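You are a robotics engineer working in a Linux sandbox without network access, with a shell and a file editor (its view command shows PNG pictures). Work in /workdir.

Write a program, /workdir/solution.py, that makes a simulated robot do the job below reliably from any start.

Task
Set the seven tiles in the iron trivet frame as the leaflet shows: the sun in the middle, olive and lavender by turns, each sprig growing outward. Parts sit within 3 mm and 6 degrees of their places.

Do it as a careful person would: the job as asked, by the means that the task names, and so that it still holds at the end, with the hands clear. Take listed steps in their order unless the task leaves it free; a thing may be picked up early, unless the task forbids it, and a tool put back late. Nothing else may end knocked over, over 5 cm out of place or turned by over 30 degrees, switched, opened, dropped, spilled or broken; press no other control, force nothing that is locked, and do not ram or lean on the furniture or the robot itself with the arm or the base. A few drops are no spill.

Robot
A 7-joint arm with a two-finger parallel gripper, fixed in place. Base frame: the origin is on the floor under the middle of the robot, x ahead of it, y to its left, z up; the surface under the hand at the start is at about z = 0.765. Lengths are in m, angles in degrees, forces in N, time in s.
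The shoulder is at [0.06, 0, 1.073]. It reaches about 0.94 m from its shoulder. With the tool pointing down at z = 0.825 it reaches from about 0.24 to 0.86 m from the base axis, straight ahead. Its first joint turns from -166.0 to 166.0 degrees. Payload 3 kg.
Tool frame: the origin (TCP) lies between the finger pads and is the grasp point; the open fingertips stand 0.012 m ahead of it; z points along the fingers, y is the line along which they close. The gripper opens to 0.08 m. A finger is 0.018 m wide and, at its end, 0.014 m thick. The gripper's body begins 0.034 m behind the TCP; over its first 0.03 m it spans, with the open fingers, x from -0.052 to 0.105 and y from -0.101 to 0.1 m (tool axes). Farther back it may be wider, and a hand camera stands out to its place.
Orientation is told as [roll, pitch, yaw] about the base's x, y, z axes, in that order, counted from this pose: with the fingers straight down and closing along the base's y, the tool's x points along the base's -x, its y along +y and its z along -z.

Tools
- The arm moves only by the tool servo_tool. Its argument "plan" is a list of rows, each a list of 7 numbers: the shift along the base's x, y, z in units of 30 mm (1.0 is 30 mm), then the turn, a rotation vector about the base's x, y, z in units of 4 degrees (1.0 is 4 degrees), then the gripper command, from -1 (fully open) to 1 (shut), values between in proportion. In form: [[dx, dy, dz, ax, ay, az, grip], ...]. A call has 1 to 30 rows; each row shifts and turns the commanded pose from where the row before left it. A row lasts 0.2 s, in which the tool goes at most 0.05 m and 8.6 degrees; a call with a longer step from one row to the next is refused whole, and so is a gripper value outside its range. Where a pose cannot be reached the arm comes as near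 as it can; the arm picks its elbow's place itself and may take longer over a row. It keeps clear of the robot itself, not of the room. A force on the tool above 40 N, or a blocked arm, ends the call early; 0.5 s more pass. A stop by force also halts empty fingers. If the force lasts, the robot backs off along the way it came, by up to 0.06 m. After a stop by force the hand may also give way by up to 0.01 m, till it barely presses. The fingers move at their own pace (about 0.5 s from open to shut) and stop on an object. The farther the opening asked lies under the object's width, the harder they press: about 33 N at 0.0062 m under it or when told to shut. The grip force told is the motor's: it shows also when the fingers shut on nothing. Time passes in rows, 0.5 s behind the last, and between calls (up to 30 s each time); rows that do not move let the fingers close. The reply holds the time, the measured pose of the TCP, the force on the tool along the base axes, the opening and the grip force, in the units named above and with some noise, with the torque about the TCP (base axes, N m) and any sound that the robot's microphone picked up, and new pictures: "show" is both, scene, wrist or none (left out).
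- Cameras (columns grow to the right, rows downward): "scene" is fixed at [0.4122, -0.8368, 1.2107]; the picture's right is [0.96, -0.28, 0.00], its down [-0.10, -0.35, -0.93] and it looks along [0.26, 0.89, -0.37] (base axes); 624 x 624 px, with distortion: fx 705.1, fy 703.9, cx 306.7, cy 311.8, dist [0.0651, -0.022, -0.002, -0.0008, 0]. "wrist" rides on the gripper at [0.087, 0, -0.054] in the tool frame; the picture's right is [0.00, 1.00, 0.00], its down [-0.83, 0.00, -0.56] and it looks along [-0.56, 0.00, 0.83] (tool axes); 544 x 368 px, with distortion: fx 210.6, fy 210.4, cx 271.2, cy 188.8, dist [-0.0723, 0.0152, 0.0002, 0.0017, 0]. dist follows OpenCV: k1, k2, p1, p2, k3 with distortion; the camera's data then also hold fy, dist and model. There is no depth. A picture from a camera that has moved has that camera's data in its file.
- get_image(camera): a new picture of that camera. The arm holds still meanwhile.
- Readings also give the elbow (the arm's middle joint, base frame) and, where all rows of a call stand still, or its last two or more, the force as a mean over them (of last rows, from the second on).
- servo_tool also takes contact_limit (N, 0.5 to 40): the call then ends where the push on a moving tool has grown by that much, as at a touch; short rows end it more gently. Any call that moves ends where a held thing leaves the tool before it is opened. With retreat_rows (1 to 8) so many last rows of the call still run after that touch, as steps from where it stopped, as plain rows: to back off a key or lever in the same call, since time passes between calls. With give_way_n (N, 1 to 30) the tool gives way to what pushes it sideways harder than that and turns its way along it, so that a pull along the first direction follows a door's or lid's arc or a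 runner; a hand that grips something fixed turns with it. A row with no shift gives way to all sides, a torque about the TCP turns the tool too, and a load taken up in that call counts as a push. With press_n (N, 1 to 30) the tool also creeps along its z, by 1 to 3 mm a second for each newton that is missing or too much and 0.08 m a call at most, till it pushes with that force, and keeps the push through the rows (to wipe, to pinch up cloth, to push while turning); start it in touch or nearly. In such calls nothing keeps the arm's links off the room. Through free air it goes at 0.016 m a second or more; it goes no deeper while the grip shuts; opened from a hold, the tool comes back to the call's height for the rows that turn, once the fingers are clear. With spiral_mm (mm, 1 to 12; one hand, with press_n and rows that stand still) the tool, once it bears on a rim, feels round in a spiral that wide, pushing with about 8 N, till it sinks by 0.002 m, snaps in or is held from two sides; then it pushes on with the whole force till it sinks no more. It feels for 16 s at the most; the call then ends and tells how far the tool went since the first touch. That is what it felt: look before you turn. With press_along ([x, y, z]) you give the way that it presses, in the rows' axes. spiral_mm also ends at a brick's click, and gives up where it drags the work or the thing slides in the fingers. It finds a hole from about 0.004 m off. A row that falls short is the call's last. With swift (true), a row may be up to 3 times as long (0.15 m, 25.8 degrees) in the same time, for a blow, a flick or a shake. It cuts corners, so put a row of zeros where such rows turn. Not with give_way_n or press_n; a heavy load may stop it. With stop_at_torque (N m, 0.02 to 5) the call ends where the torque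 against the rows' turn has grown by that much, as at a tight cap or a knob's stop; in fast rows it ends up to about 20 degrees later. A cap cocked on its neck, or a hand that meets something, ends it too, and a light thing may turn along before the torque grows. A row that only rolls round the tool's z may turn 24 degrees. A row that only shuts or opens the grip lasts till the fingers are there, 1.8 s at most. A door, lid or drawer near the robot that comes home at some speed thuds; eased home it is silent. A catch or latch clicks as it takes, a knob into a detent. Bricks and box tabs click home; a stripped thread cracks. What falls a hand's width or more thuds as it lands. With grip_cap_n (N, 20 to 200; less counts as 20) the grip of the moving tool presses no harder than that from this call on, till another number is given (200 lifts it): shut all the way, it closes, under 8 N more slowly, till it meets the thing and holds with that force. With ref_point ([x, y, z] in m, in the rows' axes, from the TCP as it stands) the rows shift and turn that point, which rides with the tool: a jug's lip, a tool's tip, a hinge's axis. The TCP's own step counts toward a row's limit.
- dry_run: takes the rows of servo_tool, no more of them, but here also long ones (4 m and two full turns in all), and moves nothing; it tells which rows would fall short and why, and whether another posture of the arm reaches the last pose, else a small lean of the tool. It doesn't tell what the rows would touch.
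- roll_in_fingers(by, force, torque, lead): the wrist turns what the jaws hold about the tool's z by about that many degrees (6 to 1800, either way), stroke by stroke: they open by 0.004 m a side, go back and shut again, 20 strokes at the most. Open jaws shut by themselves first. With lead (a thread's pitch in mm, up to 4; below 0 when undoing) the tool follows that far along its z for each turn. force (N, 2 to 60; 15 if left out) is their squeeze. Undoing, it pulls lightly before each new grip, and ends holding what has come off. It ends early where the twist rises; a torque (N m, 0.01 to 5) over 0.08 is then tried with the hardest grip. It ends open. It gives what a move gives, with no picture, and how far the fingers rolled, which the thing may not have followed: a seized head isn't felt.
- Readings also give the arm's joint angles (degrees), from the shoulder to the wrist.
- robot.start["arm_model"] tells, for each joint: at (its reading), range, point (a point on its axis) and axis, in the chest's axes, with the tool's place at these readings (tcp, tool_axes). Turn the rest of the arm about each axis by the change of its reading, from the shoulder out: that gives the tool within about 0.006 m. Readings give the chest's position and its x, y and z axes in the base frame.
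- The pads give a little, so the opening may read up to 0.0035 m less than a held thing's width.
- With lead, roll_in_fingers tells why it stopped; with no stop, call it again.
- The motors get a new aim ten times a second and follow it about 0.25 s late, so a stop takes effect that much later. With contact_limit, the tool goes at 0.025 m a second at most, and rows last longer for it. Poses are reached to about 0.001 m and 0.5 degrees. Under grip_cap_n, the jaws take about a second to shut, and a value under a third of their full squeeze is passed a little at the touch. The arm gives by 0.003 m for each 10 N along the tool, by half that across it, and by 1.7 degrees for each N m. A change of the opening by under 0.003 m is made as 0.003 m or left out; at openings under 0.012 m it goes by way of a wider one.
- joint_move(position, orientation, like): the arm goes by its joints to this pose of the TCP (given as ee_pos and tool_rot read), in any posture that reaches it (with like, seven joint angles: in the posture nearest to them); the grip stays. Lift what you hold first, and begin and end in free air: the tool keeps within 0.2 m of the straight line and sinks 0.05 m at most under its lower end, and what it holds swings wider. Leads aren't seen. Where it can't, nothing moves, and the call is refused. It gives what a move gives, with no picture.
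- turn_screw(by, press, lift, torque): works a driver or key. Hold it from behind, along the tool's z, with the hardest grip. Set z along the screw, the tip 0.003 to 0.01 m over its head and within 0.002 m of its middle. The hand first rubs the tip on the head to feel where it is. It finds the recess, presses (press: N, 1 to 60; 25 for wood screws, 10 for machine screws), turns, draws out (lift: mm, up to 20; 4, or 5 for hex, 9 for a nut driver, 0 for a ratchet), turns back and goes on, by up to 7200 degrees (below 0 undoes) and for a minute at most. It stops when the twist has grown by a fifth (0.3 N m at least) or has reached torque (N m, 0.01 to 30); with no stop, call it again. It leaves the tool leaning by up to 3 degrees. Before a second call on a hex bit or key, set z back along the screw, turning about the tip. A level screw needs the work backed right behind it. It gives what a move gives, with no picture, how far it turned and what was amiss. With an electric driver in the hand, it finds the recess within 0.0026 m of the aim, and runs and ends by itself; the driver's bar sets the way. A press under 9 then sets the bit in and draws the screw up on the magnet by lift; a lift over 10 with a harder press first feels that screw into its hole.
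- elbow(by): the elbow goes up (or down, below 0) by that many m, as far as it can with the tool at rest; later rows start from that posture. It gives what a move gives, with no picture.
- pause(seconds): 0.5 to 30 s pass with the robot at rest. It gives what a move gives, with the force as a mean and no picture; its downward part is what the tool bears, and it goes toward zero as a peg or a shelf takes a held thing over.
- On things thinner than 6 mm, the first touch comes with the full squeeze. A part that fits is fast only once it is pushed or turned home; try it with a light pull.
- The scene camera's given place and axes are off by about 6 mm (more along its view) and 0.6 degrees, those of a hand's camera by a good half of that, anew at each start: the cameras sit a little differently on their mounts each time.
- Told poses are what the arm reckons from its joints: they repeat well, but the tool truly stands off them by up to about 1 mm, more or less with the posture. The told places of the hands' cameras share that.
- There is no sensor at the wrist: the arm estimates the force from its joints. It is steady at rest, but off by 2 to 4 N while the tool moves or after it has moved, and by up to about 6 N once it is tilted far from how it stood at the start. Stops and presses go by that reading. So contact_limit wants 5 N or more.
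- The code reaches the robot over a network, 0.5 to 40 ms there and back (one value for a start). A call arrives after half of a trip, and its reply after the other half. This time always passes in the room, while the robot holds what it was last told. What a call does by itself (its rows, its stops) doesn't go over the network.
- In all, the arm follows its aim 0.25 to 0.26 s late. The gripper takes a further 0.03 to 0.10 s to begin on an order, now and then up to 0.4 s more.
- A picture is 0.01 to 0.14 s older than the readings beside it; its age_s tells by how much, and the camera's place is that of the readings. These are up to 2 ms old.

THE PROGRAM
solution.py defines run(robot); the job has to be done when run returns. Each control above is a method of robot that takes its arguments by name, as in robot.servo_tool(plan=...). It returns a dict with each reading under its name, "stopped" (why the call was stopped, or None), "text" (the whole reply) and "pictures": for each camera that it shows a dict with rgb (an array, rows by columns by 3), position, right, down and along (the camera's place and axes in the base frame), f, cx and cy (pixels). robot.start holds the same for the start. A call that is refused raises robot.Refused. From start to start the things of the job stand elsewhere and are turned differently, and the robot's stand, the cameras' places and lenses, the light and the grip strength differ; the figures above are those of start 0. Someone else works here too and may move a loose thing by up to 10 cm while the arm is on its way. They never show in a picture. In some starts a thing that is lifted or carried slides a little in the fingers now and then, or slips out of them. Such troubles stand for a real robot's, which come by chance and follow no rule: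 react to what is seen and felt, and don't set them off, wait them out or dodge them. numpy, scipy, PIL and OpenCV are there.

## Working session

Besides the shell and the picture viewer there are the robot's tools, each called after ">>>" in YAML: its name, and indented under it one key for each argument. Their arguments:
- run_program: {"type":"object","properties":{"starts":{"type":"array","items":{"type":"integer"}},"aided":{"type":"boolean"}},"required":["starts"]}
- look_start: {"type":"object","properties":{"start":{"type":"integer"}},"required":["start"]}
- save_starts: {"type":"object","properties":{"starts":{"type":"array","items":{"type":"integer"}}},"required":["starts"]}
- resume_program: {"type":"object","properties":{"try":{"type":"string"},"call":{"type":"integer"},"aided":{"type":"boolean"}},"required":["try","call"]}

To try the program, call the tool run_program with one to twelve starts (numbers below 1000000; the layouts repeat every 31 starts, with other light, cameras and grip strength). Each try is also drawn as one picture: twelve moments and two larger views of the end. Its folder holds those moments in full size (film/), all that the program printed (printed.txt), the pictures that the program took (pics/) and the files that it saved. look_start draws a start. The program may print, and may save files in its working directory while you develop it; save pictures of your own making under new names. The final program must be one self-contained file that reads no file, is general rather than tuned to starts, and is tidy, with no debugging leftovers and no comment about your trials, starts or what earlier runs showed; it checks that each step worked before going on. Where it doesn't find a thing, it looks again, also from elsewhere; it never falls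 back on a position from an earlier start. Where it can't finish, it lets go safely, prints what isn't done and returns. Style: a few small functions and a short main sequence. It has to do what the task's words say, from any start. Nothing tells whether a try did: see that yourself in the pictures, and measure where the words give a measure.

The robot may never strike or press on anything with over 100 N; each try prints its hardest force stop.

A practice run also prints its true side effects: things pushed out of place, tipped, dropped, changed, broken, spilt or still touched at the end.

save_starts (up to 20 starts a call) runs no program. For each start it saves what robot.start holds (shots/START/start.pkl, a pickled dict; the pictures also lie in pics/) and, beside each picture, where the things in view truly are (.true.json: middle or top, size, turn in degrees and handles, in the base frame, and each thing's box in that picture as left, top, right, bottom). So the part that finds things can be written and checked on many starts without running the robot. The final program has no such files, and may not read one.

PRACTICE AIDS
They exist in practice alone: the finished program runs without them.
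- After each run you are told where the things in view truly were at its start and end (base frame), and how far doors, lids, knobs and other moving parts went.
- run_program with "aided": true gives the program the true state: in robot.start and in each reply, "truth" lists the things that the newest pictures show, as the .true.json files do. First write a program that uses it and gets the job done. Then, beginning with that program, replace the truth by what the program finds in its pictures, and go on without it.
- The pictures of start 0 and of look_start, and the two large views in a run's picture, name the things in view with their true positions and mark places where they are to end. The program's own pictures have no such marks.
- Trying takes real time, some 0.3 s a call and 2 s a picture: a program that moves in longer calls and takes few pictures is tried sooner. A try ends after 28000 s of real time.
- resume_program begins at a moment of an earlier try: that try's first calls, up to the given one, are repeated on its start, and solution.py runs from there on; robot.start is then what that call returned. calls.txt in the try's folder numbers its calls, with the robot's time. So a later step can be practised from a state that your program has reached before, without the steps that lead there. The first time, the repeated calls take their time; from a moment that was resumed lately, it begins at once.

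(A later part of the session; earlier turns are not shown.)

View /workdir/pics/leaf.png

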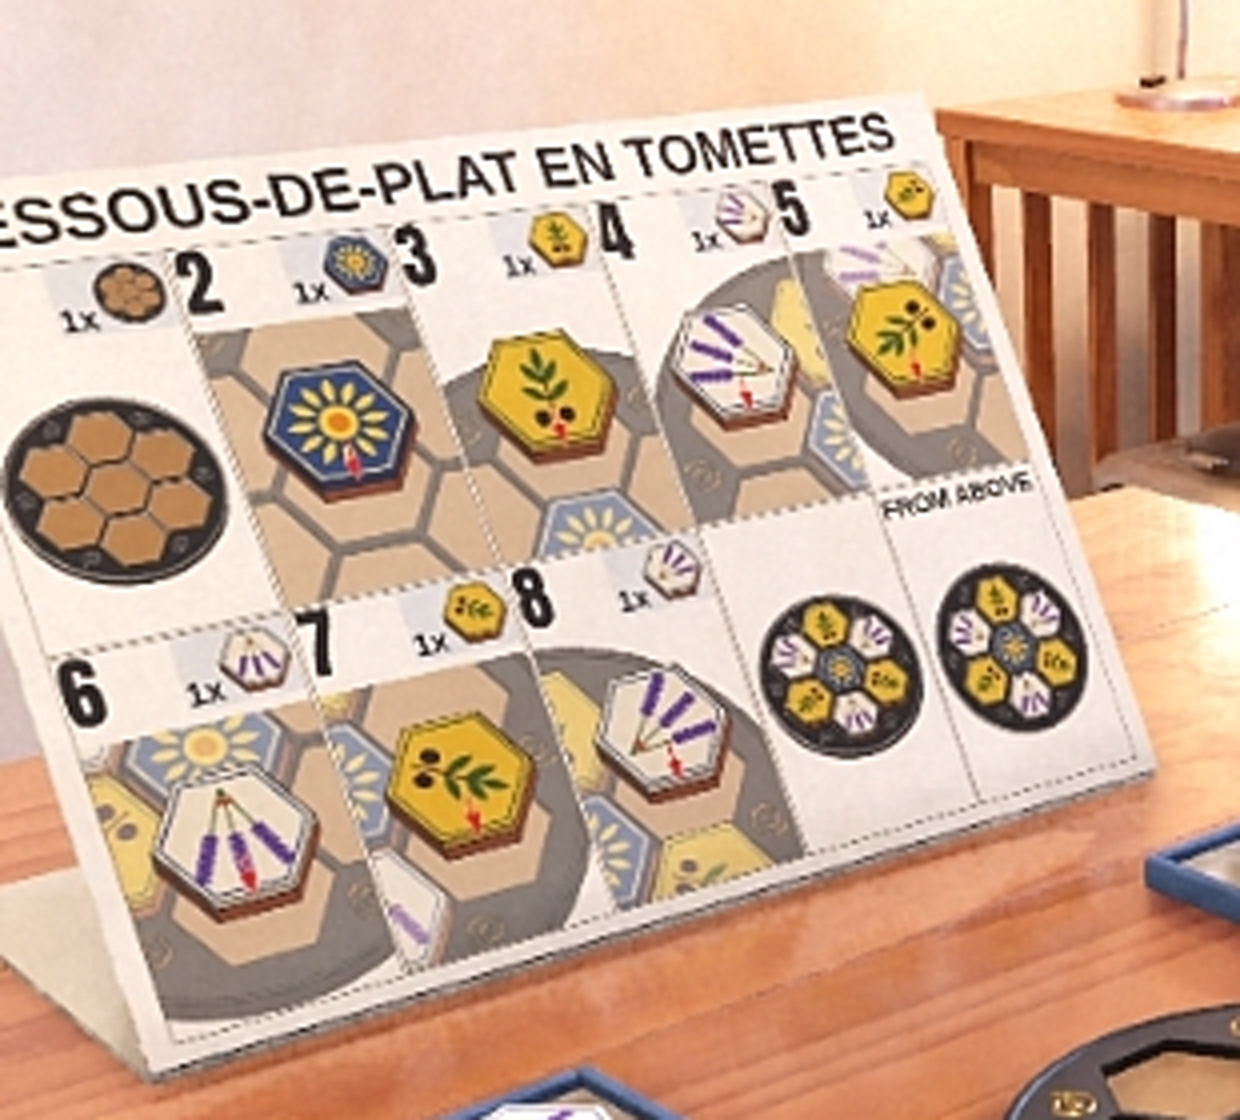

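>>> run_program:
  starts: [0]
  aided: true

```text
start 0: the program ran to its end; ended at 36 s after 22 calls; force stops 0; side effects: none; picture: runs/004_start0/film.png
truly, at the start (base frame, m): iron trivet frame middle [0.62, -0.042, 0.773], turned -91.0 degrees; sun tile middle [0.636, -0.21, 0.781], turned -81.0 degrees; olive tile middle [0.583, 0.135, 0.781], turned -41.0 degrees; lavender tile middle [0.564, -0.262, 0.781], turned -161.0 degrees; olive tile middle [0.704, -0.268, 0.781], turned 24.0 degrees; lavender tile middle [0.673, 0.171, 0.781], turned 35.0 degrees; olive tile middle [0.776, -0.216, 0.781], turned -66.0 degrees; lavender tile middle [0.767, 0.151, 0.781], turned 18.0 degrees
truly, at the end (base frame, m): iron trivet frame middle [0.62, -0.042, 0.773], turned -91.0 degrees; sun tile middle [0.62, -0.042, 0.785], turned -31.0 degrees; olive tile middle [0.583, 0.135, 0.781], turned -41.0 degrees; lavender tile middle [0.564, -0.262, 0.781], turned -161.0 degrees; olive tile middle [0.704, -0.268, 0.781], turned 24.0 degrees; lavender tile middle [0.673, 0.171, 0.781], turned 35.0 degrees; olive tile middle [0.775, -0.216, 0.781], turned -66.0 degrees; lavender tile middle [0.767, 0.151, 0.781], turned 18.0 degrees; painted tile tray middle [0.678, 0.153, 0.771], turned -91.0 degrees; painted tile tray middle [0.67, -0.239, 0.771], turned -91.0 degrees; trivet leaflet middle [0.98, -0.066, 0.898], turned -94.0 degrees
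s on the row's line, as far along as the tool got [-1.0, 1.8, 0.8] 0.0493 [9.8, 29.8, -13.1, 123.5, 13.8, 28.1, -43.1] 34.4
time: 34.4
ee_pos: [0.6206, -0.0421, 0.799]
tool_rot: [0.0, 0.1, 29.3]
ft_force: [-1.0, 1.8, 0.8]
moment: [-0.18, -0.08, 0.14]
finger_gap: 0.0493
gripper_force: 32.5
joint angles: [9.8, 29.8, -13.1, 123.5, 13.8, 28.1, -43.1]
elbow: [0.2871, 0.02, 1.3069]
joints allow a turn about the tool's z of: [190.0, -210.0]
chest position: [-0.0, -0.0, 1.073]
chest axes: [[1.0, 0.0, 0.0], [0.0, 1.0, 0.0], [0.0, 0.0, 1.0]]
stopped in row 8: the force on the tool changed by as much as was asked; the commanded pose now lies on the row's line, as far along as the tool got [{'name': 'iron trivet frame', 'centre': [0.62, -0.042, 0.773], 'size': [0.192, 0.192, 0.017], 'yaw': -91.0, 'tilt': 0, 'foot_top_z': [0.765, 0.782]}, {'name': 'sun tile', 'centre': [0.62, -0.042, 0.785], 'size': [0.058, 0.05, 0.016], 'yaw': -31.0, 'tilt': 0, 'foot_top_z': [0.777, 0.793]}, {'name': 'olive tile', 'centre': [0.583, 0.135, 0.781], 'size': [0.058, 0.05, 0.016], 'yaw': -41.0, 'tilt': 0, 'foot_top_z': [0.773, 0.789]}, {'name': 'lavender tile', 'centre': [0.564, -0.262, 0.781], 'size': [0.058, 0.05, 0.016], 'yaw': -161.0, 'tilt': 0, 'foot_top_z': [0.773, 0.789]}, {'name': 'olive tile', 'centre': [0.704, -0.268, 0.781], 'size': [0.058, 0.05, 0.016], 'yaw': 24.0, 'tilt': 0, 'foot_top_z': [0.773, 0.789]}, {'name': 'lavender tile', 'centre': [0.673, 0.171, 0.781], 'size': [0.058, 0.05, 0.016], 'yaw': 35.0, 'tilt': 0, 'foot_top_z': [0.773, 0.789]}, {'name': 'olive tile', 'centre': [0.775, -0.216, 0.781], 'size': [0.058, 0.05, 0.016], 'yaw': -66.0, 'tilt': 0, 'foot_top_z': [0.773, 0.789]}, {'name': 'lavender tile', 'centre': [0.767, 0.151, 0.781], 'size': [0.058, 0.05, 0.016], 'yaw': 18.0, 'tilt':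 0, 'foot_top_z': [0.773, 0.789]}, {'name': 'painted tile tray', 'centre': [0.67, -0.239, 0.771], 'size': [0.15, 0.3, 0.013], 'yaw': -91.0, 'tilt': 0, 'foot_top_z': [0.765, 0.778]}, {'name': 'painted tile tray', 'centre': [0.678, 0.153, 0.771], 'size': [0.15, 0.3, 0.013], 'yaw': -91.0, 'tilt': 0, 'foot_top_z': [0.765, 0.778]}, {'name': 'trivet leaflet', 'centre': [0.98, -0.066, 0.898], 'size': [0.42, 0.193, 0.265], 'yaw': -94.0, 'tilt': 0, 'foot_top_z': [0.765, 1.03]}]
jaws 0.06 0.0603 0.0 [-0.3, 2.4, -0.1] [0.6206, -0.0421, 0.7989] 35.3
go [ 0.62  -0.042  0.86 ] err mm [-0.9  0.4 -0.3] deg [-0.  -0.1 -0.2] None [-0.8, 1.9, 0.3] 0.0603 [11.8, 21.6, -15.7, 125.1, 10.1, 34.3, -40.0] 36.5
```

```bash
cd /workdir; ls runs/004_start0 runs/004_start0/pics | head -80; cut -c1-260 runs/004_start0/printed.txt | head -60; cat runs/004_start0/calls.txt | cut -c1-150 | head -8
```

```text
runs/004_start0:
calls.txt
film
film.png
log.pkl
pics
printed.txt
solution.py

runs/004_start0/pics:
000_scene.json
000_scene.png
000_wrist.json
000_wrist.png
001_scene.json
001_scene.png
001_wrist.json
001_wrist.png
002_scene.json
002_scene.png
002_wrist.json
002_wrist.png
003_wrist.json
003_wrist.png
004_wrist.json
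004_wrist.png
005_wrist.json
005_wrist.png
006_wrist.json
006_wrist.png
008_wrist.json
008_wrist.png
009_scene.json
009_scene.png
009_wrist.json
009_wrist.png
011_wrist.json
011_wrist.png
012_wrist.json
012_wrist.png
013_wrist.json
013_wrist.png
015_wrist.json
015_wrist.png
016_wrist.json
016_wrist.png
017_scene.json
017_scene.png
017_wrist.json
017_wrist.png
018_scene.json
018_scene.png
018_wrist.json
018_wrist.png
019_wrist.json
019_wrist.png
020_scene.json
020_scene.png
020_wrist.json
020_wrist.png
021_scene.json
021_scene.png
021_wrist.json
021_wrist.png
022_scene.json
022_scene.png
022_wrist.json
022_wrist.png
023_scene.json
023_scene.png
023_wrist.json
023_wrist.png
024_scene.json
024_scene.png
024_wrist.json
024_wrist.png
[{'name': 'iron trivet frame', 'centre': [0.62, -0.042, 0.773], 'size': [0.192, 0.192, 0.017], 'yaw': -91.0, 'tilt': 0, 'foot_top_z': [0.765, 0.782]}, {'name': 'sun tile', 'centre': [0.636, -0.21, 0.781], 'size': [0.058, 0.05, 0.016], 'yaw': -81.0, 'tilt': 0, 
go [ 0.52  -0.042  1.05 ] err mm [-0.1  0.8  0. ] deg [-0.  -0.1 -0.2] None [-2.6, 0.8, 1.0] 0.0801 [18.5, -14.5, -22.8, 136.7, -6.6, 56.8, 0.2] 3.0
time: 3.0
ee_pos: [0.5199, -0.0412, 1.05]
tool_rot: [0.0, -0.1, -0.2]
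ft_force: [-2.6, 0.8, 1.0]
moment: [-0.03, -0.29, -0.03]
finger_gap: 0.0801
gripper_force: 0.0
joint angles: [18.5, -14.5, -22.8, 136.7, -6.6, 56.8, 0.2]
elbow: [0.0652, -0.0318, 1.3982]
joints allow a turn about the tool's z of: [120.0, -250.0]
chest position: [-0.0001, -0.0, 1.073]
chest axes: [[1.0, 0.0, 0.0001], [0.0, 1.0, 0.0], [-0.0001, 0.0, 1.0]]
go [ 0.62  -0.042  1.   ] err mm [ 0.  -0.6 -0.3] deg [0.3 0.2 0.2] None [-1.0, 2.8, 0.8] 0.0801 [19.3, 20.0, -26.1, 102.1, 6.6, 80.1, -9.5] 4.5
go [ 0.62  -0.042  0.9  ] err mm [0.4 0.6 1.1] deg [-0.4  0.1 -0.3] None [-2.4, 1.9, 3.0] 0.0801 [19.8, 17.8, -24.1, 124.3, 10.5, 39.9, -11.1] 5.8
go [ 0.62  -0.042  0.85 ] err mm [ 0.2 -0.5 -0.8] deg [ 0.1 -0.1  0.2] None [-2.2, 1.9, 1.5] 0.0801 [17.2, 24.0, -21.0, 124.5, 15.3, 33.8, -15.1] 6.7
go [ 0.62  -0.042  0.82 ] err mm [-0.3 -0.5  0.4] deg [ 0.  -0.1  0.2] None [-1.9, 3.0, 1.4] 0.0801 [15.8, 27.6, -19.1, 124.1, 17.4, 30.7, -16.5] 7.5
go [ 0.62  -0.042  0.85 ] err mm [-0.1  0.9 -0.3] deg [ 0.   0.  -0.1] None [-0.6, 1.2, 0.1] 0.0801 [4.7, 22.5, -8.7, 124.9, 6.0, 33.1, -68.3] 9.8
go [ 0.62  -0.042  0.85 ] err mm [-0.3 -0.9 -0.4] deg [ 0.   0.  -0.1] None [-2.5, 2.1, -0.9] 0.0801 [27.7, 26.1, -31.4, 124.1, 23.4, 35.4, 39.7] 13.9
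go [ 0.68  -0.042  0.86 ] err mm [ 0.  -0.4  0.1] deg [-0.1 -0.   0.1] None [-2.3, 1.4, 0.1] 0.0801 [9.7, 47.7, -18.0, 78.1, 10.0, 86.2, -9.7] 16.4
go [ 0.62  -0.042  0.86 ] err mm [-1.1  0.3 -0.5] deg [ 0.   0.  -0.1] None [-1.8, 1.8, 0.2] 0.0801 [15.2, 22.1, -19.1, 124.9, 12.5, 34.7, -12.9] 18.0
go [ 0.616 -0.21   0.84 ] err mm [ 1.  -0.4 -0.1] deg [0.2 0.1 0.1] None [-2.6, 2.7, 0.8] 0.0801 [0.1, 29.7, -20.9, 116.8, 17.4, 36.7, -32.5] 19.7
go [ 0.544 -0.262  0.84 ] err mm [-0.5  0.9 -0.2] deg [0.1 0.  0.1] None [-0.6, 2.4, 0.8] 0.0801 [-4.9, 24.0, -22.6, 126.8, 17.3, 32.0, -40.5] 20.8
go [ 0.684 -0.268  0.84 ] err mm [ 0.  -0.9  0.4] deg [0.  0.2 0. ] None [-2.6, 0.2, -0.2] 0.0801 [-5.5, 41.7, -20.5, 95.5, 18.7, 46.4, -34.3] 22.4
go [ 0.756 -0.216  0.84 ] err mm [ 0.1  0.1 -0.5] deg [-0.2 -0.1 -0.1] None [-1.0, 1.7, 0.9] 0.0801 [-2.9, 49.8, -18.8, 80.5, 17.8, 52.5, -26.2] 23.5
go [ 0.636 -0.21   0.84 ] err mm [-0.1  0.3  0.2] deg [ 0.1 -0.3 -0.1] None [-1.7, 1.0, 1.9] 0.0801 [4.7, 33.0, -25.4, 112.8, 22.2, 38.7, -13.5] 25.0
go [ 0.636 -0.21   0.795] err mm [ 0.1 -0.9 -0.1] deg [-0.4  0.1 -0. ] None [-1.1, 1.2, 2.4] 0.0801 [2.8, 38.5, -22.9, 111.3, 24.3, 34.9, -14.7] 26.8
jaws 0.0 0.0493 32.9 [-0.1, 2.0, 0.4] [0.6361, -0.2103, 0.7948] 28.3
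go [ 0.636 -0.21   0.84 ] err mm [-0.1  0.2  0.6] deg [ 0.1 -0.   0.1] None [-0.8, 1.7, 0.9] 0.0493 [4.3, 32.9, -25.0, 112.6, 21.6, 39.1, -13.2] 29.2
go [ 0.62  -0.042  0.83 ] err mm [ 0.  -0.6  0. ] deg [ 0.   0.  -0.3] None [-1.8, 1.7, -0.9] 0.0493 [9.6, 25.5, -13.4, 124.4, 11.0, 31.2, -40.7] 31.4
go [ 0.62  -0.042  0.808] err mm [-0.1  0.  -0.4] deg [-0.   0.1  0.2] None [-2.9, 1.4, 1.0] 0.0493 [10.3, 28.6, -13.7, 123.9, 13.4, 29.0, -42.8] 32.3
go [ 0.62  -0.042  0.785] err mm [ 0.6 -0.1 14. ] deg [-0.   0.1  0.3] stopped in row 8: the force on the tool changed by as much as was asked; the commanded pose now lies on the row's line, as far along as the tool got [-1.0, 1.8, 0.8] 0.0493 [9.8, 29.8, -13.
time: 34.4
ee_pos: [0.6206, -0.0421, 0.799]
tool_rot: [0.0, 0.1, 29.3]
ft_force: [-1.0, 1.8, 0.8]
moment: [-0.18, -0.08, 0.14]
finger_gap: 0.0493
gripper_force: 32.5
joint angles: [9.8, 29.8, -13.1, 123.5, 13.8, 28.1, -43.1]
elbow: [0.2871, 0.02, 1.3069]
joints allow a turn about the tool's z of: [190.0, -210.0]
chest position: [-0.0, -0.0, 1.073]
chest axes: [[1.0, 0.0, 0.0], [0.0, 1.0, 0.0], [0.0, 0.0, 1.0]]
stopped in row 8: the force on the tool changed by as much as was asked; the commanded pose now lies on the row's line, as far along as the tool got [{'name': 'iron trivet frame', 'centre': [0.62, -0.042, 0.773], 'size': [0.192, 0.192, 0.017], 'yaw': -91.0, 't
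jaws 0.06 0.0603 0.0 [-0.3, 2.4, -0.1] [0.6206, -0.0421, 0.7989] 35.3
go [ 0.62  -0.042  0.86 ] err mm [-0.9  0.4 -0.3] deg [-0.  -0.1 -0.2] None [-0.8, 1.9, 0.3] 0.0603 [11.8, 21.6, -15.7, 125.1, 10.1, 34.3, -40.0] 36.5
1 3.0 s servo_tool
2 4.5 s servo_tool
3 5.8 s servo_tool
4 6.7 s servo_tool
5 7.5 s servo_tool
6 9.8 s servo_tool
7 13.9 s servo_tool
8 16.4 s servo_tool
```

View /workdir/runs/004_start0/film.png

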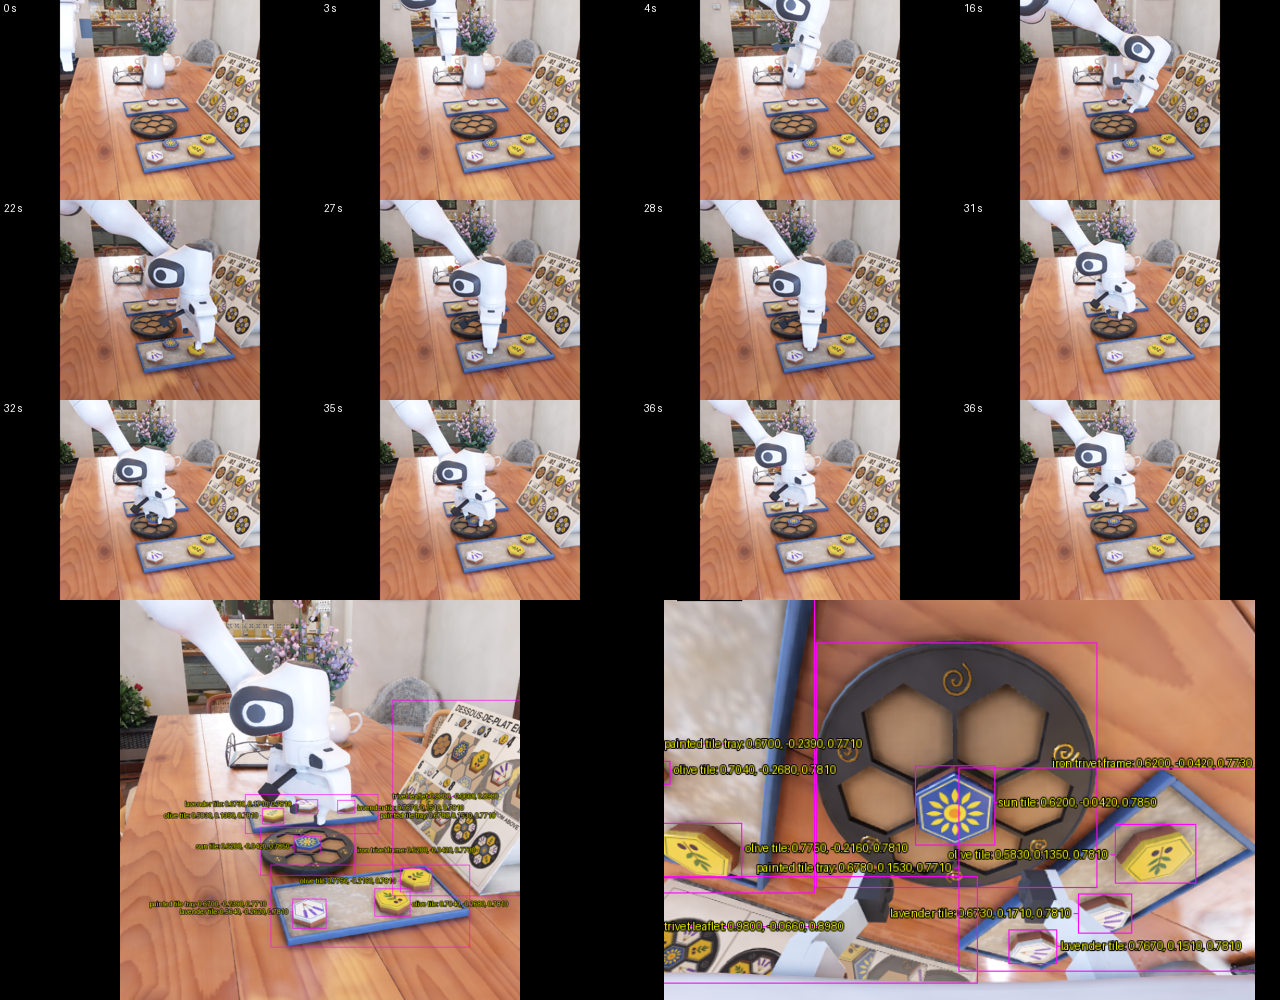

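```bash
cd /workdir; cat > dev/mont.py <<'EOF'
import cv2, sys, numpy as np
def mont(files, out, cols=3, scale=1.0):
    ims=[]
    for f in files:
        im=cv2.imread(f) if isinstance(f,str) else f
        im=cv2.resize(im,None,fx=scale,fy=scale,interpolation=cv2.INTER_CUBIC if scale>1 else cv2.INTER_AREA)
        if isinstance(f,str): cv2.putText(im,f.split('/')[-1][:-4],(4,14),0,0.5,(0,255,0),1)
        ims.append(im)
    h=max(i.shape[0] for i in ims); w=max(i.shape[1] for i in ims)
    ims=[cv2.copyMakeBorder(i,0,h-i.shape[0],0,w-i.shape[1],0) for i in ims]
    while len(ims)%cols: ims.append(np.zeros_like(ims[0]))
    cv2.imwrite(out,np.vstack([np.hstack(ims[r:r+cols]) for r in range(0,len(ims),cols)]))
if __name__=='__main__':
    mont(sys.argv[4:], sys.argv[1], int(sys.argv[2]), float(sys.argv[3]))
EOF
python3 dev/mont.py pics/a.jpg 3 1 runs/004_start0/pics/0{01,02,03,04,05,09,11,12,15,17,19,20}_wrist.png
```

```text
(no output)
```

View /workdir/pics/a.jpg

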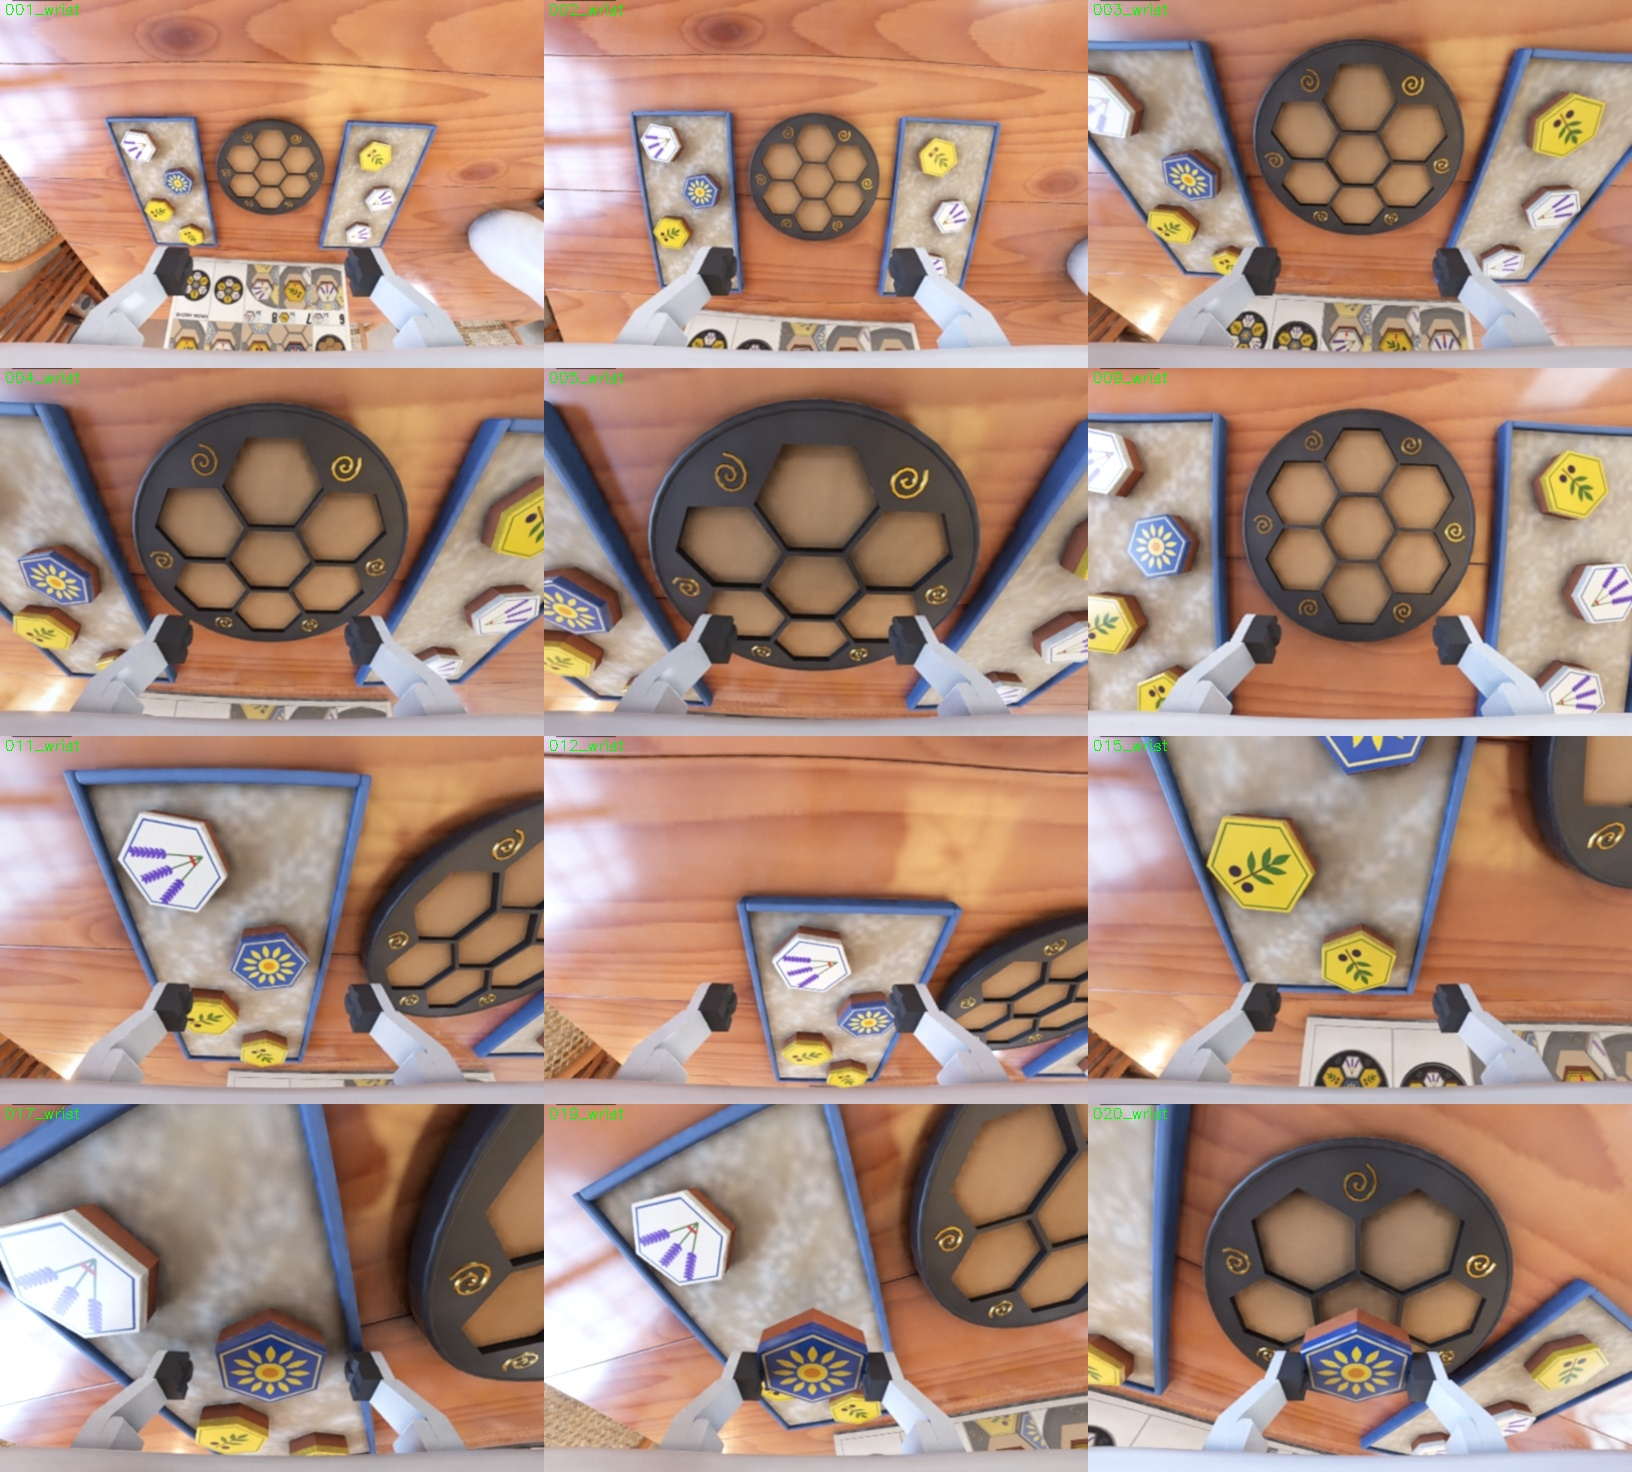

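```bash
cd /workdir; cat > dev/load.py <<'EOF'
import json, cv2, numpy as np
def load(path):
    d=json.load(open(path+'.json'))
    for k in ('position','right','down','along','dist'): d[k]=np.array(d[k],float)
    d['rgb']=cv2.imread(path+'.png')[:,:,::-1].copy()
    return d
EOF
cat > dev/v0.py <<'EOF'
import numpy as np, cv2
from scipy.spatial.transform import Rotation as Rot
from scipy.optimize import least_squares
from scipy.ndimage import map_coordinates, gaussian_filter1d
from load import load
class View:
    def __init__(s,p,mount=np.zeros(6)):
        s.p=p; s.rgb=p['rgb'].astype(np.float32); s.set(mount)
    def set(s,m,intr=np.zeros(4)):
        p=s.p; A=np.column_stack([p['right'],p['down'],p['along']])
        s.R=A@Rot.from_rotvec(m[3:]).as_matrix(); s.c=p['position']+A@m[:3]; s.intr=intr
    def project(s,P):
        q=(P-s.c)@s.R; z=np.maximum(q[...,2],1e-3); x=q[...,0]/z; y=q[...,1]/z
        k1,k2,p1,p2,k3=s.p['dist']; k1=k1+s.intr[3]; r=x*x+y*y; g=1+r*(k1+r*(k2+r*k3))
        u=x*g+2*p1*x*y+p2*(r+2*x*x); v=y*g+p1*(r+2*y*y)+2*p2*x*y
        return np.stack([u*s.p['f']*(1+s.intr[0])+s.p['cx']+s.intr[1],v*s.p['fy']*(1+s.intr[0])+s.p['cy']+s.intr[2]],-1)
    def sample(s,P,inter=cv2.INTER_CUBIC):
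        uv=s.project(P).astype(np.float32)
        return cv2.remap(s.rgb,uv[...,0],uv[...,1],inter)
    def rect(s,c,yaw,half,res):
        g=np.arange(-half,half+res/2,res); U,V=np.meshgrid(g,-g)
        P=np.stack([U,V,0*U],-1)@Rot.from_euler('z',yaw,degrees=True).as_matrix().T+c
        return s.sample(P)
def save(n,im): cv2.imwrite('/workdir/pics/'+n,np.clip(im,0,255).astype(np.uint8)[:,:,::-1])
EOF
cd dev; python3 -c "
from v0 import *
v=View(load('../runs/004_start0/pics/009_wrist'))
save('a.png',v.rect([0.62,-0.042,0.781],-91,0.11,0.0002))
"
```

```text
(no output)
```

View /workdir/pics/a.png

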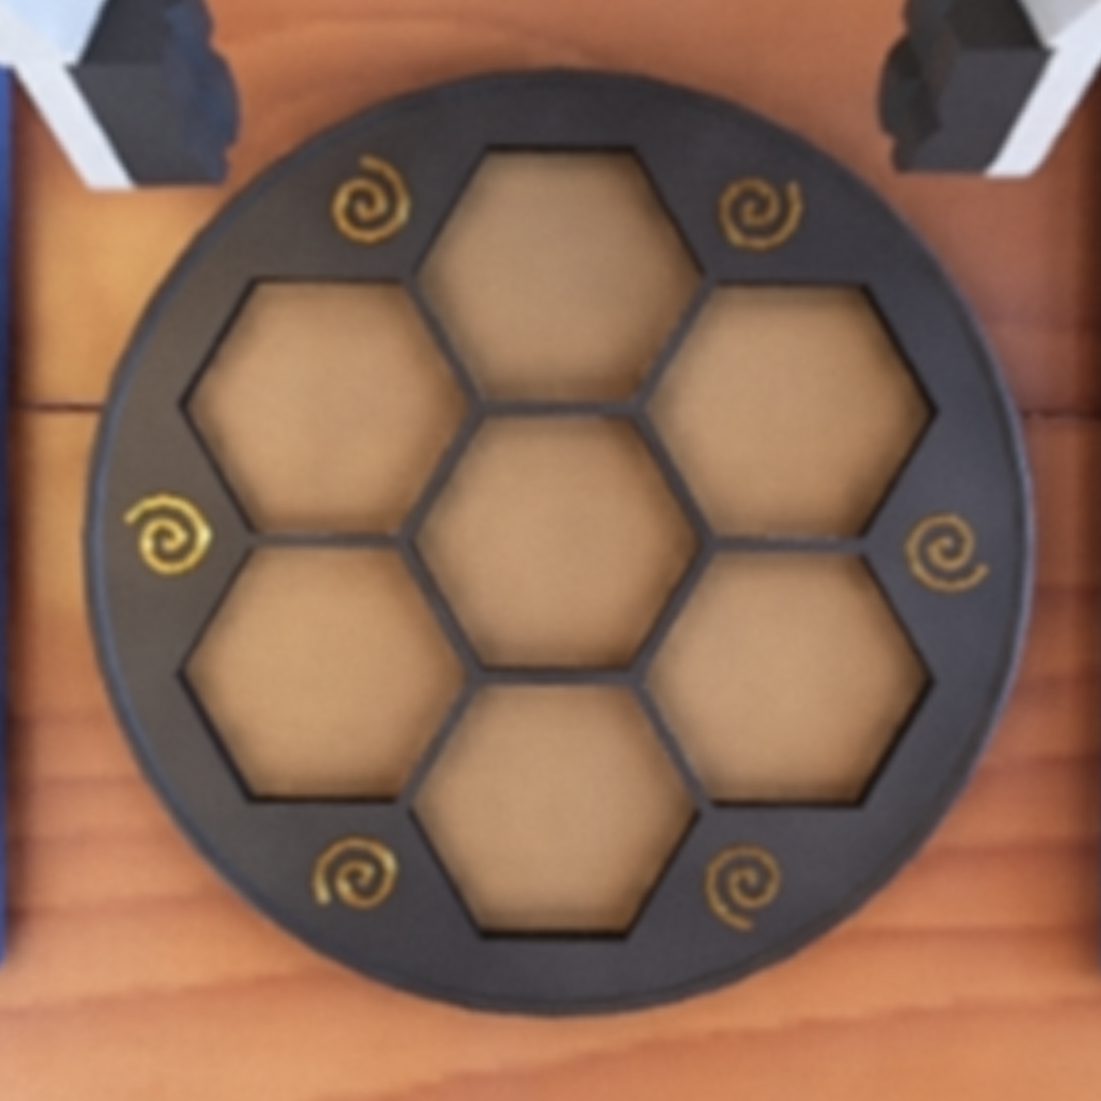

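```bash
cd /workdir/dev; cat > cal0.py <<'EOF'
from v0 import *
import sys
views=[View(load('../runs/004_start0/pics/%03d_wrist'%i)) for i in (2,3,4,5,6,8,9)]
def unit(a): return np.stack([np.cos(a),np.sin(a),0*a],-1)
def edges(fr,geo,cam):
    pitch,ap,top,floor=geo
    a=fr[2]+np.radians(60)*np.arange(6)
    cells=np.vstack([[0,0,0],pitch*unit(a)])+[fr[0],fr[1],0]
    n=np.broadcast_to(unit(a)[None,:,None],(7,6,5,3)); t=np.broadcast_to(unit(a+np.pi/2)[None,:,None],(7,6,5,3))
    P=cells[:,None,None]+ap*n+t*np.linspace(-.009,.009,5)[:,None]
    P=P.reshape(-1,3).copy(); n=n.reshape(-1,3); t=t.reshape(-1,3)
    far=((P-cam)*n).sum(1)>0
    P[:,2]=np.where(far,floor,top)
    return P,n,t,far
def measure(v,P,n,t,rng):
    s=np.arange(-rng-.001,rng+.001,.0001)
    Q=P[:,None,None]+n[:,None,None]*s[None,:,None,None]+t[:,None,None]*np.linspace(-.002,.002,5)[None,None,:,None]
    im=v.sample(Q.reshape(len(P),-1,3)).reshape(len(P),len(s),5,3).mean(2)
    prof=im[...,0]
    g=-gaussian_filter1d(prof,3,axis=1,order=1,mode='nearest')[:,10:-10]
    k=g.argmax(1); ok=(k>0)&(k<g.shape[1]-1)&(g.max(1)>1)
    uv=v.project(P+n*s[10:-10][k][:,None])
    ok&=(uv[:,1]<245)&(uv[:,1]>3)&(uv[:,0]>3)&(uv[:,0]<540)
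    return uv,ok
def run(free):
    x=np.array([.62,-.042,np.radians(-1),0,0,0,0,0,0,.054,.0258,.7815,.777,0,0,0,0,0,0])
    for rng in (.006,.004,.002,.0015,.0015):
        M=[]
        for v in views:
            v.set(x[3:9],x[13:17]); P,n,t,far=edges(x[:3],x[9:13],v.c); M.append(measure(v,P,n,t,rng))
        def res(y,split=False):
            z=x.copy(); z[free]=y; out=[]
            for v,(uv,ok) in zip(views,M):
                v.set(z[3:9],z[13:17]); P,n,t,far=edges(z[:3],z[9:13],v.c)
                a=v.project(P); d=v.project(P+t*.001)-a; d/=np.linalg.norm(d,axis=1)[:,None]
                e=uv-a; out.append((e[:,0]*d[:,1]-e[:,1]*d[:,0]+np.where(far,z[17],z[18]))[ok])
            return out if split else np.concatenate(out)
        r=least_squares(res,x[free],loss='soft_l1',f_scale=.3,x_scale='jac'); x[free]=r.x
    print('frame',x[:2].round(4),np.degrees(x[2]).round(2),'mount',(x[3:6]*1e3).round(2),np.degrees(x[6:9]).round(2),'geo',(x[9:13]*1e3).round(2),'intr',x[13:17].round(4),'bias',x[17:].round(2))
    print('  med',[np.median(abs(e)).round(2) for e in res(r.x,True)])
    return x
base=list(range(9))
run(base); x=run(base+[9,10,11]); run(base+[9,10,11,17,18]); run(base+[9,10,11,12,17,18]); run(base+[9,10,11,13,14,15,16,17,18])
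np.save('x0.npy',x)
EOF
python3 cal0.py
```

```text
frame [ 0.6219 -0.0419] -1.43 mount [ 1.1  -0.69 -0.97] [-0.21  0.14 -0.13] geo [ 54.   25.8 781.5 777. ] intr [0. 0. 0. 0.] bias [0. 0.]
  med [np.float64(0.2), np.float64(0.42), np.float64(0.34), np.float64(0.36), np.float64(0.3), np.float64(0.28), np.float64(0.48)]
frame [ 0.6219 -0.042 ] -1.49 mount [ 1.12 -0.6  -1.47] [-0.21  0.13 -0.07] geo [ 54.33  25.72 781.69 777.  ] intr [0. 0. 0. 0.] bias [0. 0.]
  med [np.float64(0.14), np.float64(0.29), np.float64(0.3), np.float64(0.19), np.float64(0.23), np.float64(0.17), np.float64(0.48)]
frame [ 0.6219 -0.042 ] -1.44 mount [ 1.07 -0.51 -1.17] [-0.21  0.14 -0.12] geo [ 54.2   25.48 781.58 777.  ] intr [0. 0. 0. 0.] bias [0.31 0.07]
  med [np.float64(0.21), np.float64(0.31), np.float64(0.29), np.float64(0.18), np.float64(0.22), np.float64(0.23), np.float64(0.31)]
frame [ 0.622  -0.0419] -1.41 mount [ 1.01  0.91 -4.03] [-0.03  0.16 -0.15] geo [ 54.66  25.82 783.67 779.31] intr [0. 0. 0. 0.] bias [-0.15  0.17]
  med [np.float64(0.15), np.float64(0.18), np.float64(0.18), np.float64(0.14), np.float64(0.19), np.float64(0.22), np.float64(0.16)]
frame [ 0.6219 -0.042 ] -1.51 mount [ 1.12 -0.56 -1.24] [-0.11 -0.02 -0.06] geo [ 54.23  25.57 781.55 777.  ] intr [ 0.0019 -0.5461 -0.4403 -0.0075] bias [ 0.23 -0.02]
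  med [np.float64(0.22), np.float64(0.3), np.float64(0.3), np.float64(0.18), np.float64(0.23), np.float64(0.2), np.float64(0.36)]
```

```bash
cd /workdir; cat > dev/motion.py <<'EOF'
import numpy as np, cv2, pickle
from scipy.spatial.transform import Rotation as Rot
DOWN = np.diag([-1.0, 1.0, -1.0])
def pose_of(r):
    return np.array(r['ee_pos'], float), Rot.from_euler('xyz', r['tool_rot'], degrees=True).as_matrix() @ DOWN
def orient(yaw, lean=0.0):
    return Rot.from_euler('z', yaw, degrees=True).as_matrix() @ Rot.from_euler('y', -lean, degrees=True).as_matrix() @ DOWN
def unit(a): return np.array([np.cos(np.radians(a)), np.sin(np.radians(a)), 0])
class Arm:
    def __init__(s, robot):
        s.robot = robot; s.last = robot.start; s.grip = -1.0; s.log=[]; s.aim=pose_of(s.last)
    def rows(s,p,R,step=0.03,turn=7.0):
        p0, R0 = s.aim
        d = np.array(p) - p0
        w = Rot.from_matrix(R @ R0.T).as_rotvec(degrees=True)
        n = int(max(1, np.ceil(np.linalg.norm(d) / step), np.ceil(np.linalg.norm(w) / turn)))
        return [[float(v) for v in [*(d / n / 0.03), *(w / n / 4), s.grip]]] * n
    def go(s, p, R=None, step=0.03, turn=7.0, show=None, still=2, tag='', **kw):
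        R = s.aim[1] if R is None else R
        rows = s.rows(p,R,step,turn) + [[0,0,0,0,0,0,s.grip]]*still
        while rows:
            part, rows = rows[:30], rows[30:]
            if show and not rows: kw['show'] = show
            s.last = s.robot.servo_tool(plan=part, **kw)
        p1, R1 = pose_of(s.last)
        s.aim = (p1,R1) if s.last['stopped'] else (np.array(p,float),R)
        print('go', tag, np.round(p, 4), 'err mm', np.round((p1 - p) * 1000, 1), 'deg', np.round(Rot.from_matrix(R1 @ R.T).as_rotvec(degrees=True), 1), s.last['stopped'], s.last['ft_force'], s.last['finger_gap'], s.last['joint angles'], s.last['time'])
        s.log.append(dict(s.last,tag=tag))
        return s.last
    def jaws(s, gap, tag='', **kw):
        s.grip = float(1 - 2 * gap / 0.08)
        s.last = s.robot.servo_tool(plan=[[0,0,0,0,0,0,s.grip]], **kw)
        print('jaws', gap, s.last['finger_gap'], s.last['gripper_force'], s.last['ft_force'], s.last['ee_pos'], s.last['time'])
        s.log.append(dict(s.last,tag=tag))
        return s.last
EOF
cat dev/motion.py > solution.py; cat >> solution.py <<'EOF'
def run(robot):
    a = Arm(robot)
    T = robot.start['truth']
    fr = [t for t in T if 'frame' in t['name']][0]
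    f = np.array(fr['centre']); f[2]=0; out = fr['yaw']+90
    Z=np.array([0,0,1.])
    a.go(f-0.03*unit(out)+1.05*Z, orient(out,-10), show='wrist', tag='survey')
    a.go(f+0.06*unit(out)+0.86*Z, orient(out,-30), show='wrist', tag='frame')
    for yaw,z,off in ((0,.9,0.01),(0,.83,.04),(-50,.86,.03),(-100,.86,.03),(0,.86,.03),(60,.86,.03),(120,.86,.03),(170,.86,.03),(90,.83,.04)):
        a.go(f+off*unit(out+yaw)+z*Z, orient(out+yaw), show='wrist', tag='frame')
    a.go(f+0.86*Z, orient(out), tag='fine')
    for k in range(3):
        p,R=pose_of(a.last)
        a.go(a.aim[0]+(f+0.86*Z-p), tag='fine')
    for k in range(3):
        a.go(a.aim[0]+[0.0003,0,0], tag='fine+')
    far=max((t for t in T if t['name'].endswith('tile')),key=lambda t:np.hypot(t['centre'][0]-.06,t['centre'][1]))
    for lean in (0,10,25):
        r=robot.dry_run(plan=a.rows(np.array(far['centre'])+[0,0,.02],orient(out,lean),1,100))
        print('DRY',lean,r)
    print('DRY',robot.dry_run(plan=a.rows(a.aim[0],orient(out-170),1,60)))
    for t in T:
        c=np.array(t['centre']); c[2]=0
        if t['name'].endswith('tile') and np.hypot(c[0]-.06,c[1])<0.7:
            a.go(c+0.05*unit(out)+0.85*Z, orient(out,-10), show='wrist', tag=t['name'])
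            a.go(c+0.07*unit(out)+0.812*Z, orient(out,-5), show='wrist', tag=t['name'])
            a.go(c+0.84*Z, orient(out), show='wrist', tag=t['name'])
    pickle.dump(a.log, open('log.pkl','wb'))
EOF
```

```text
(no output)
```

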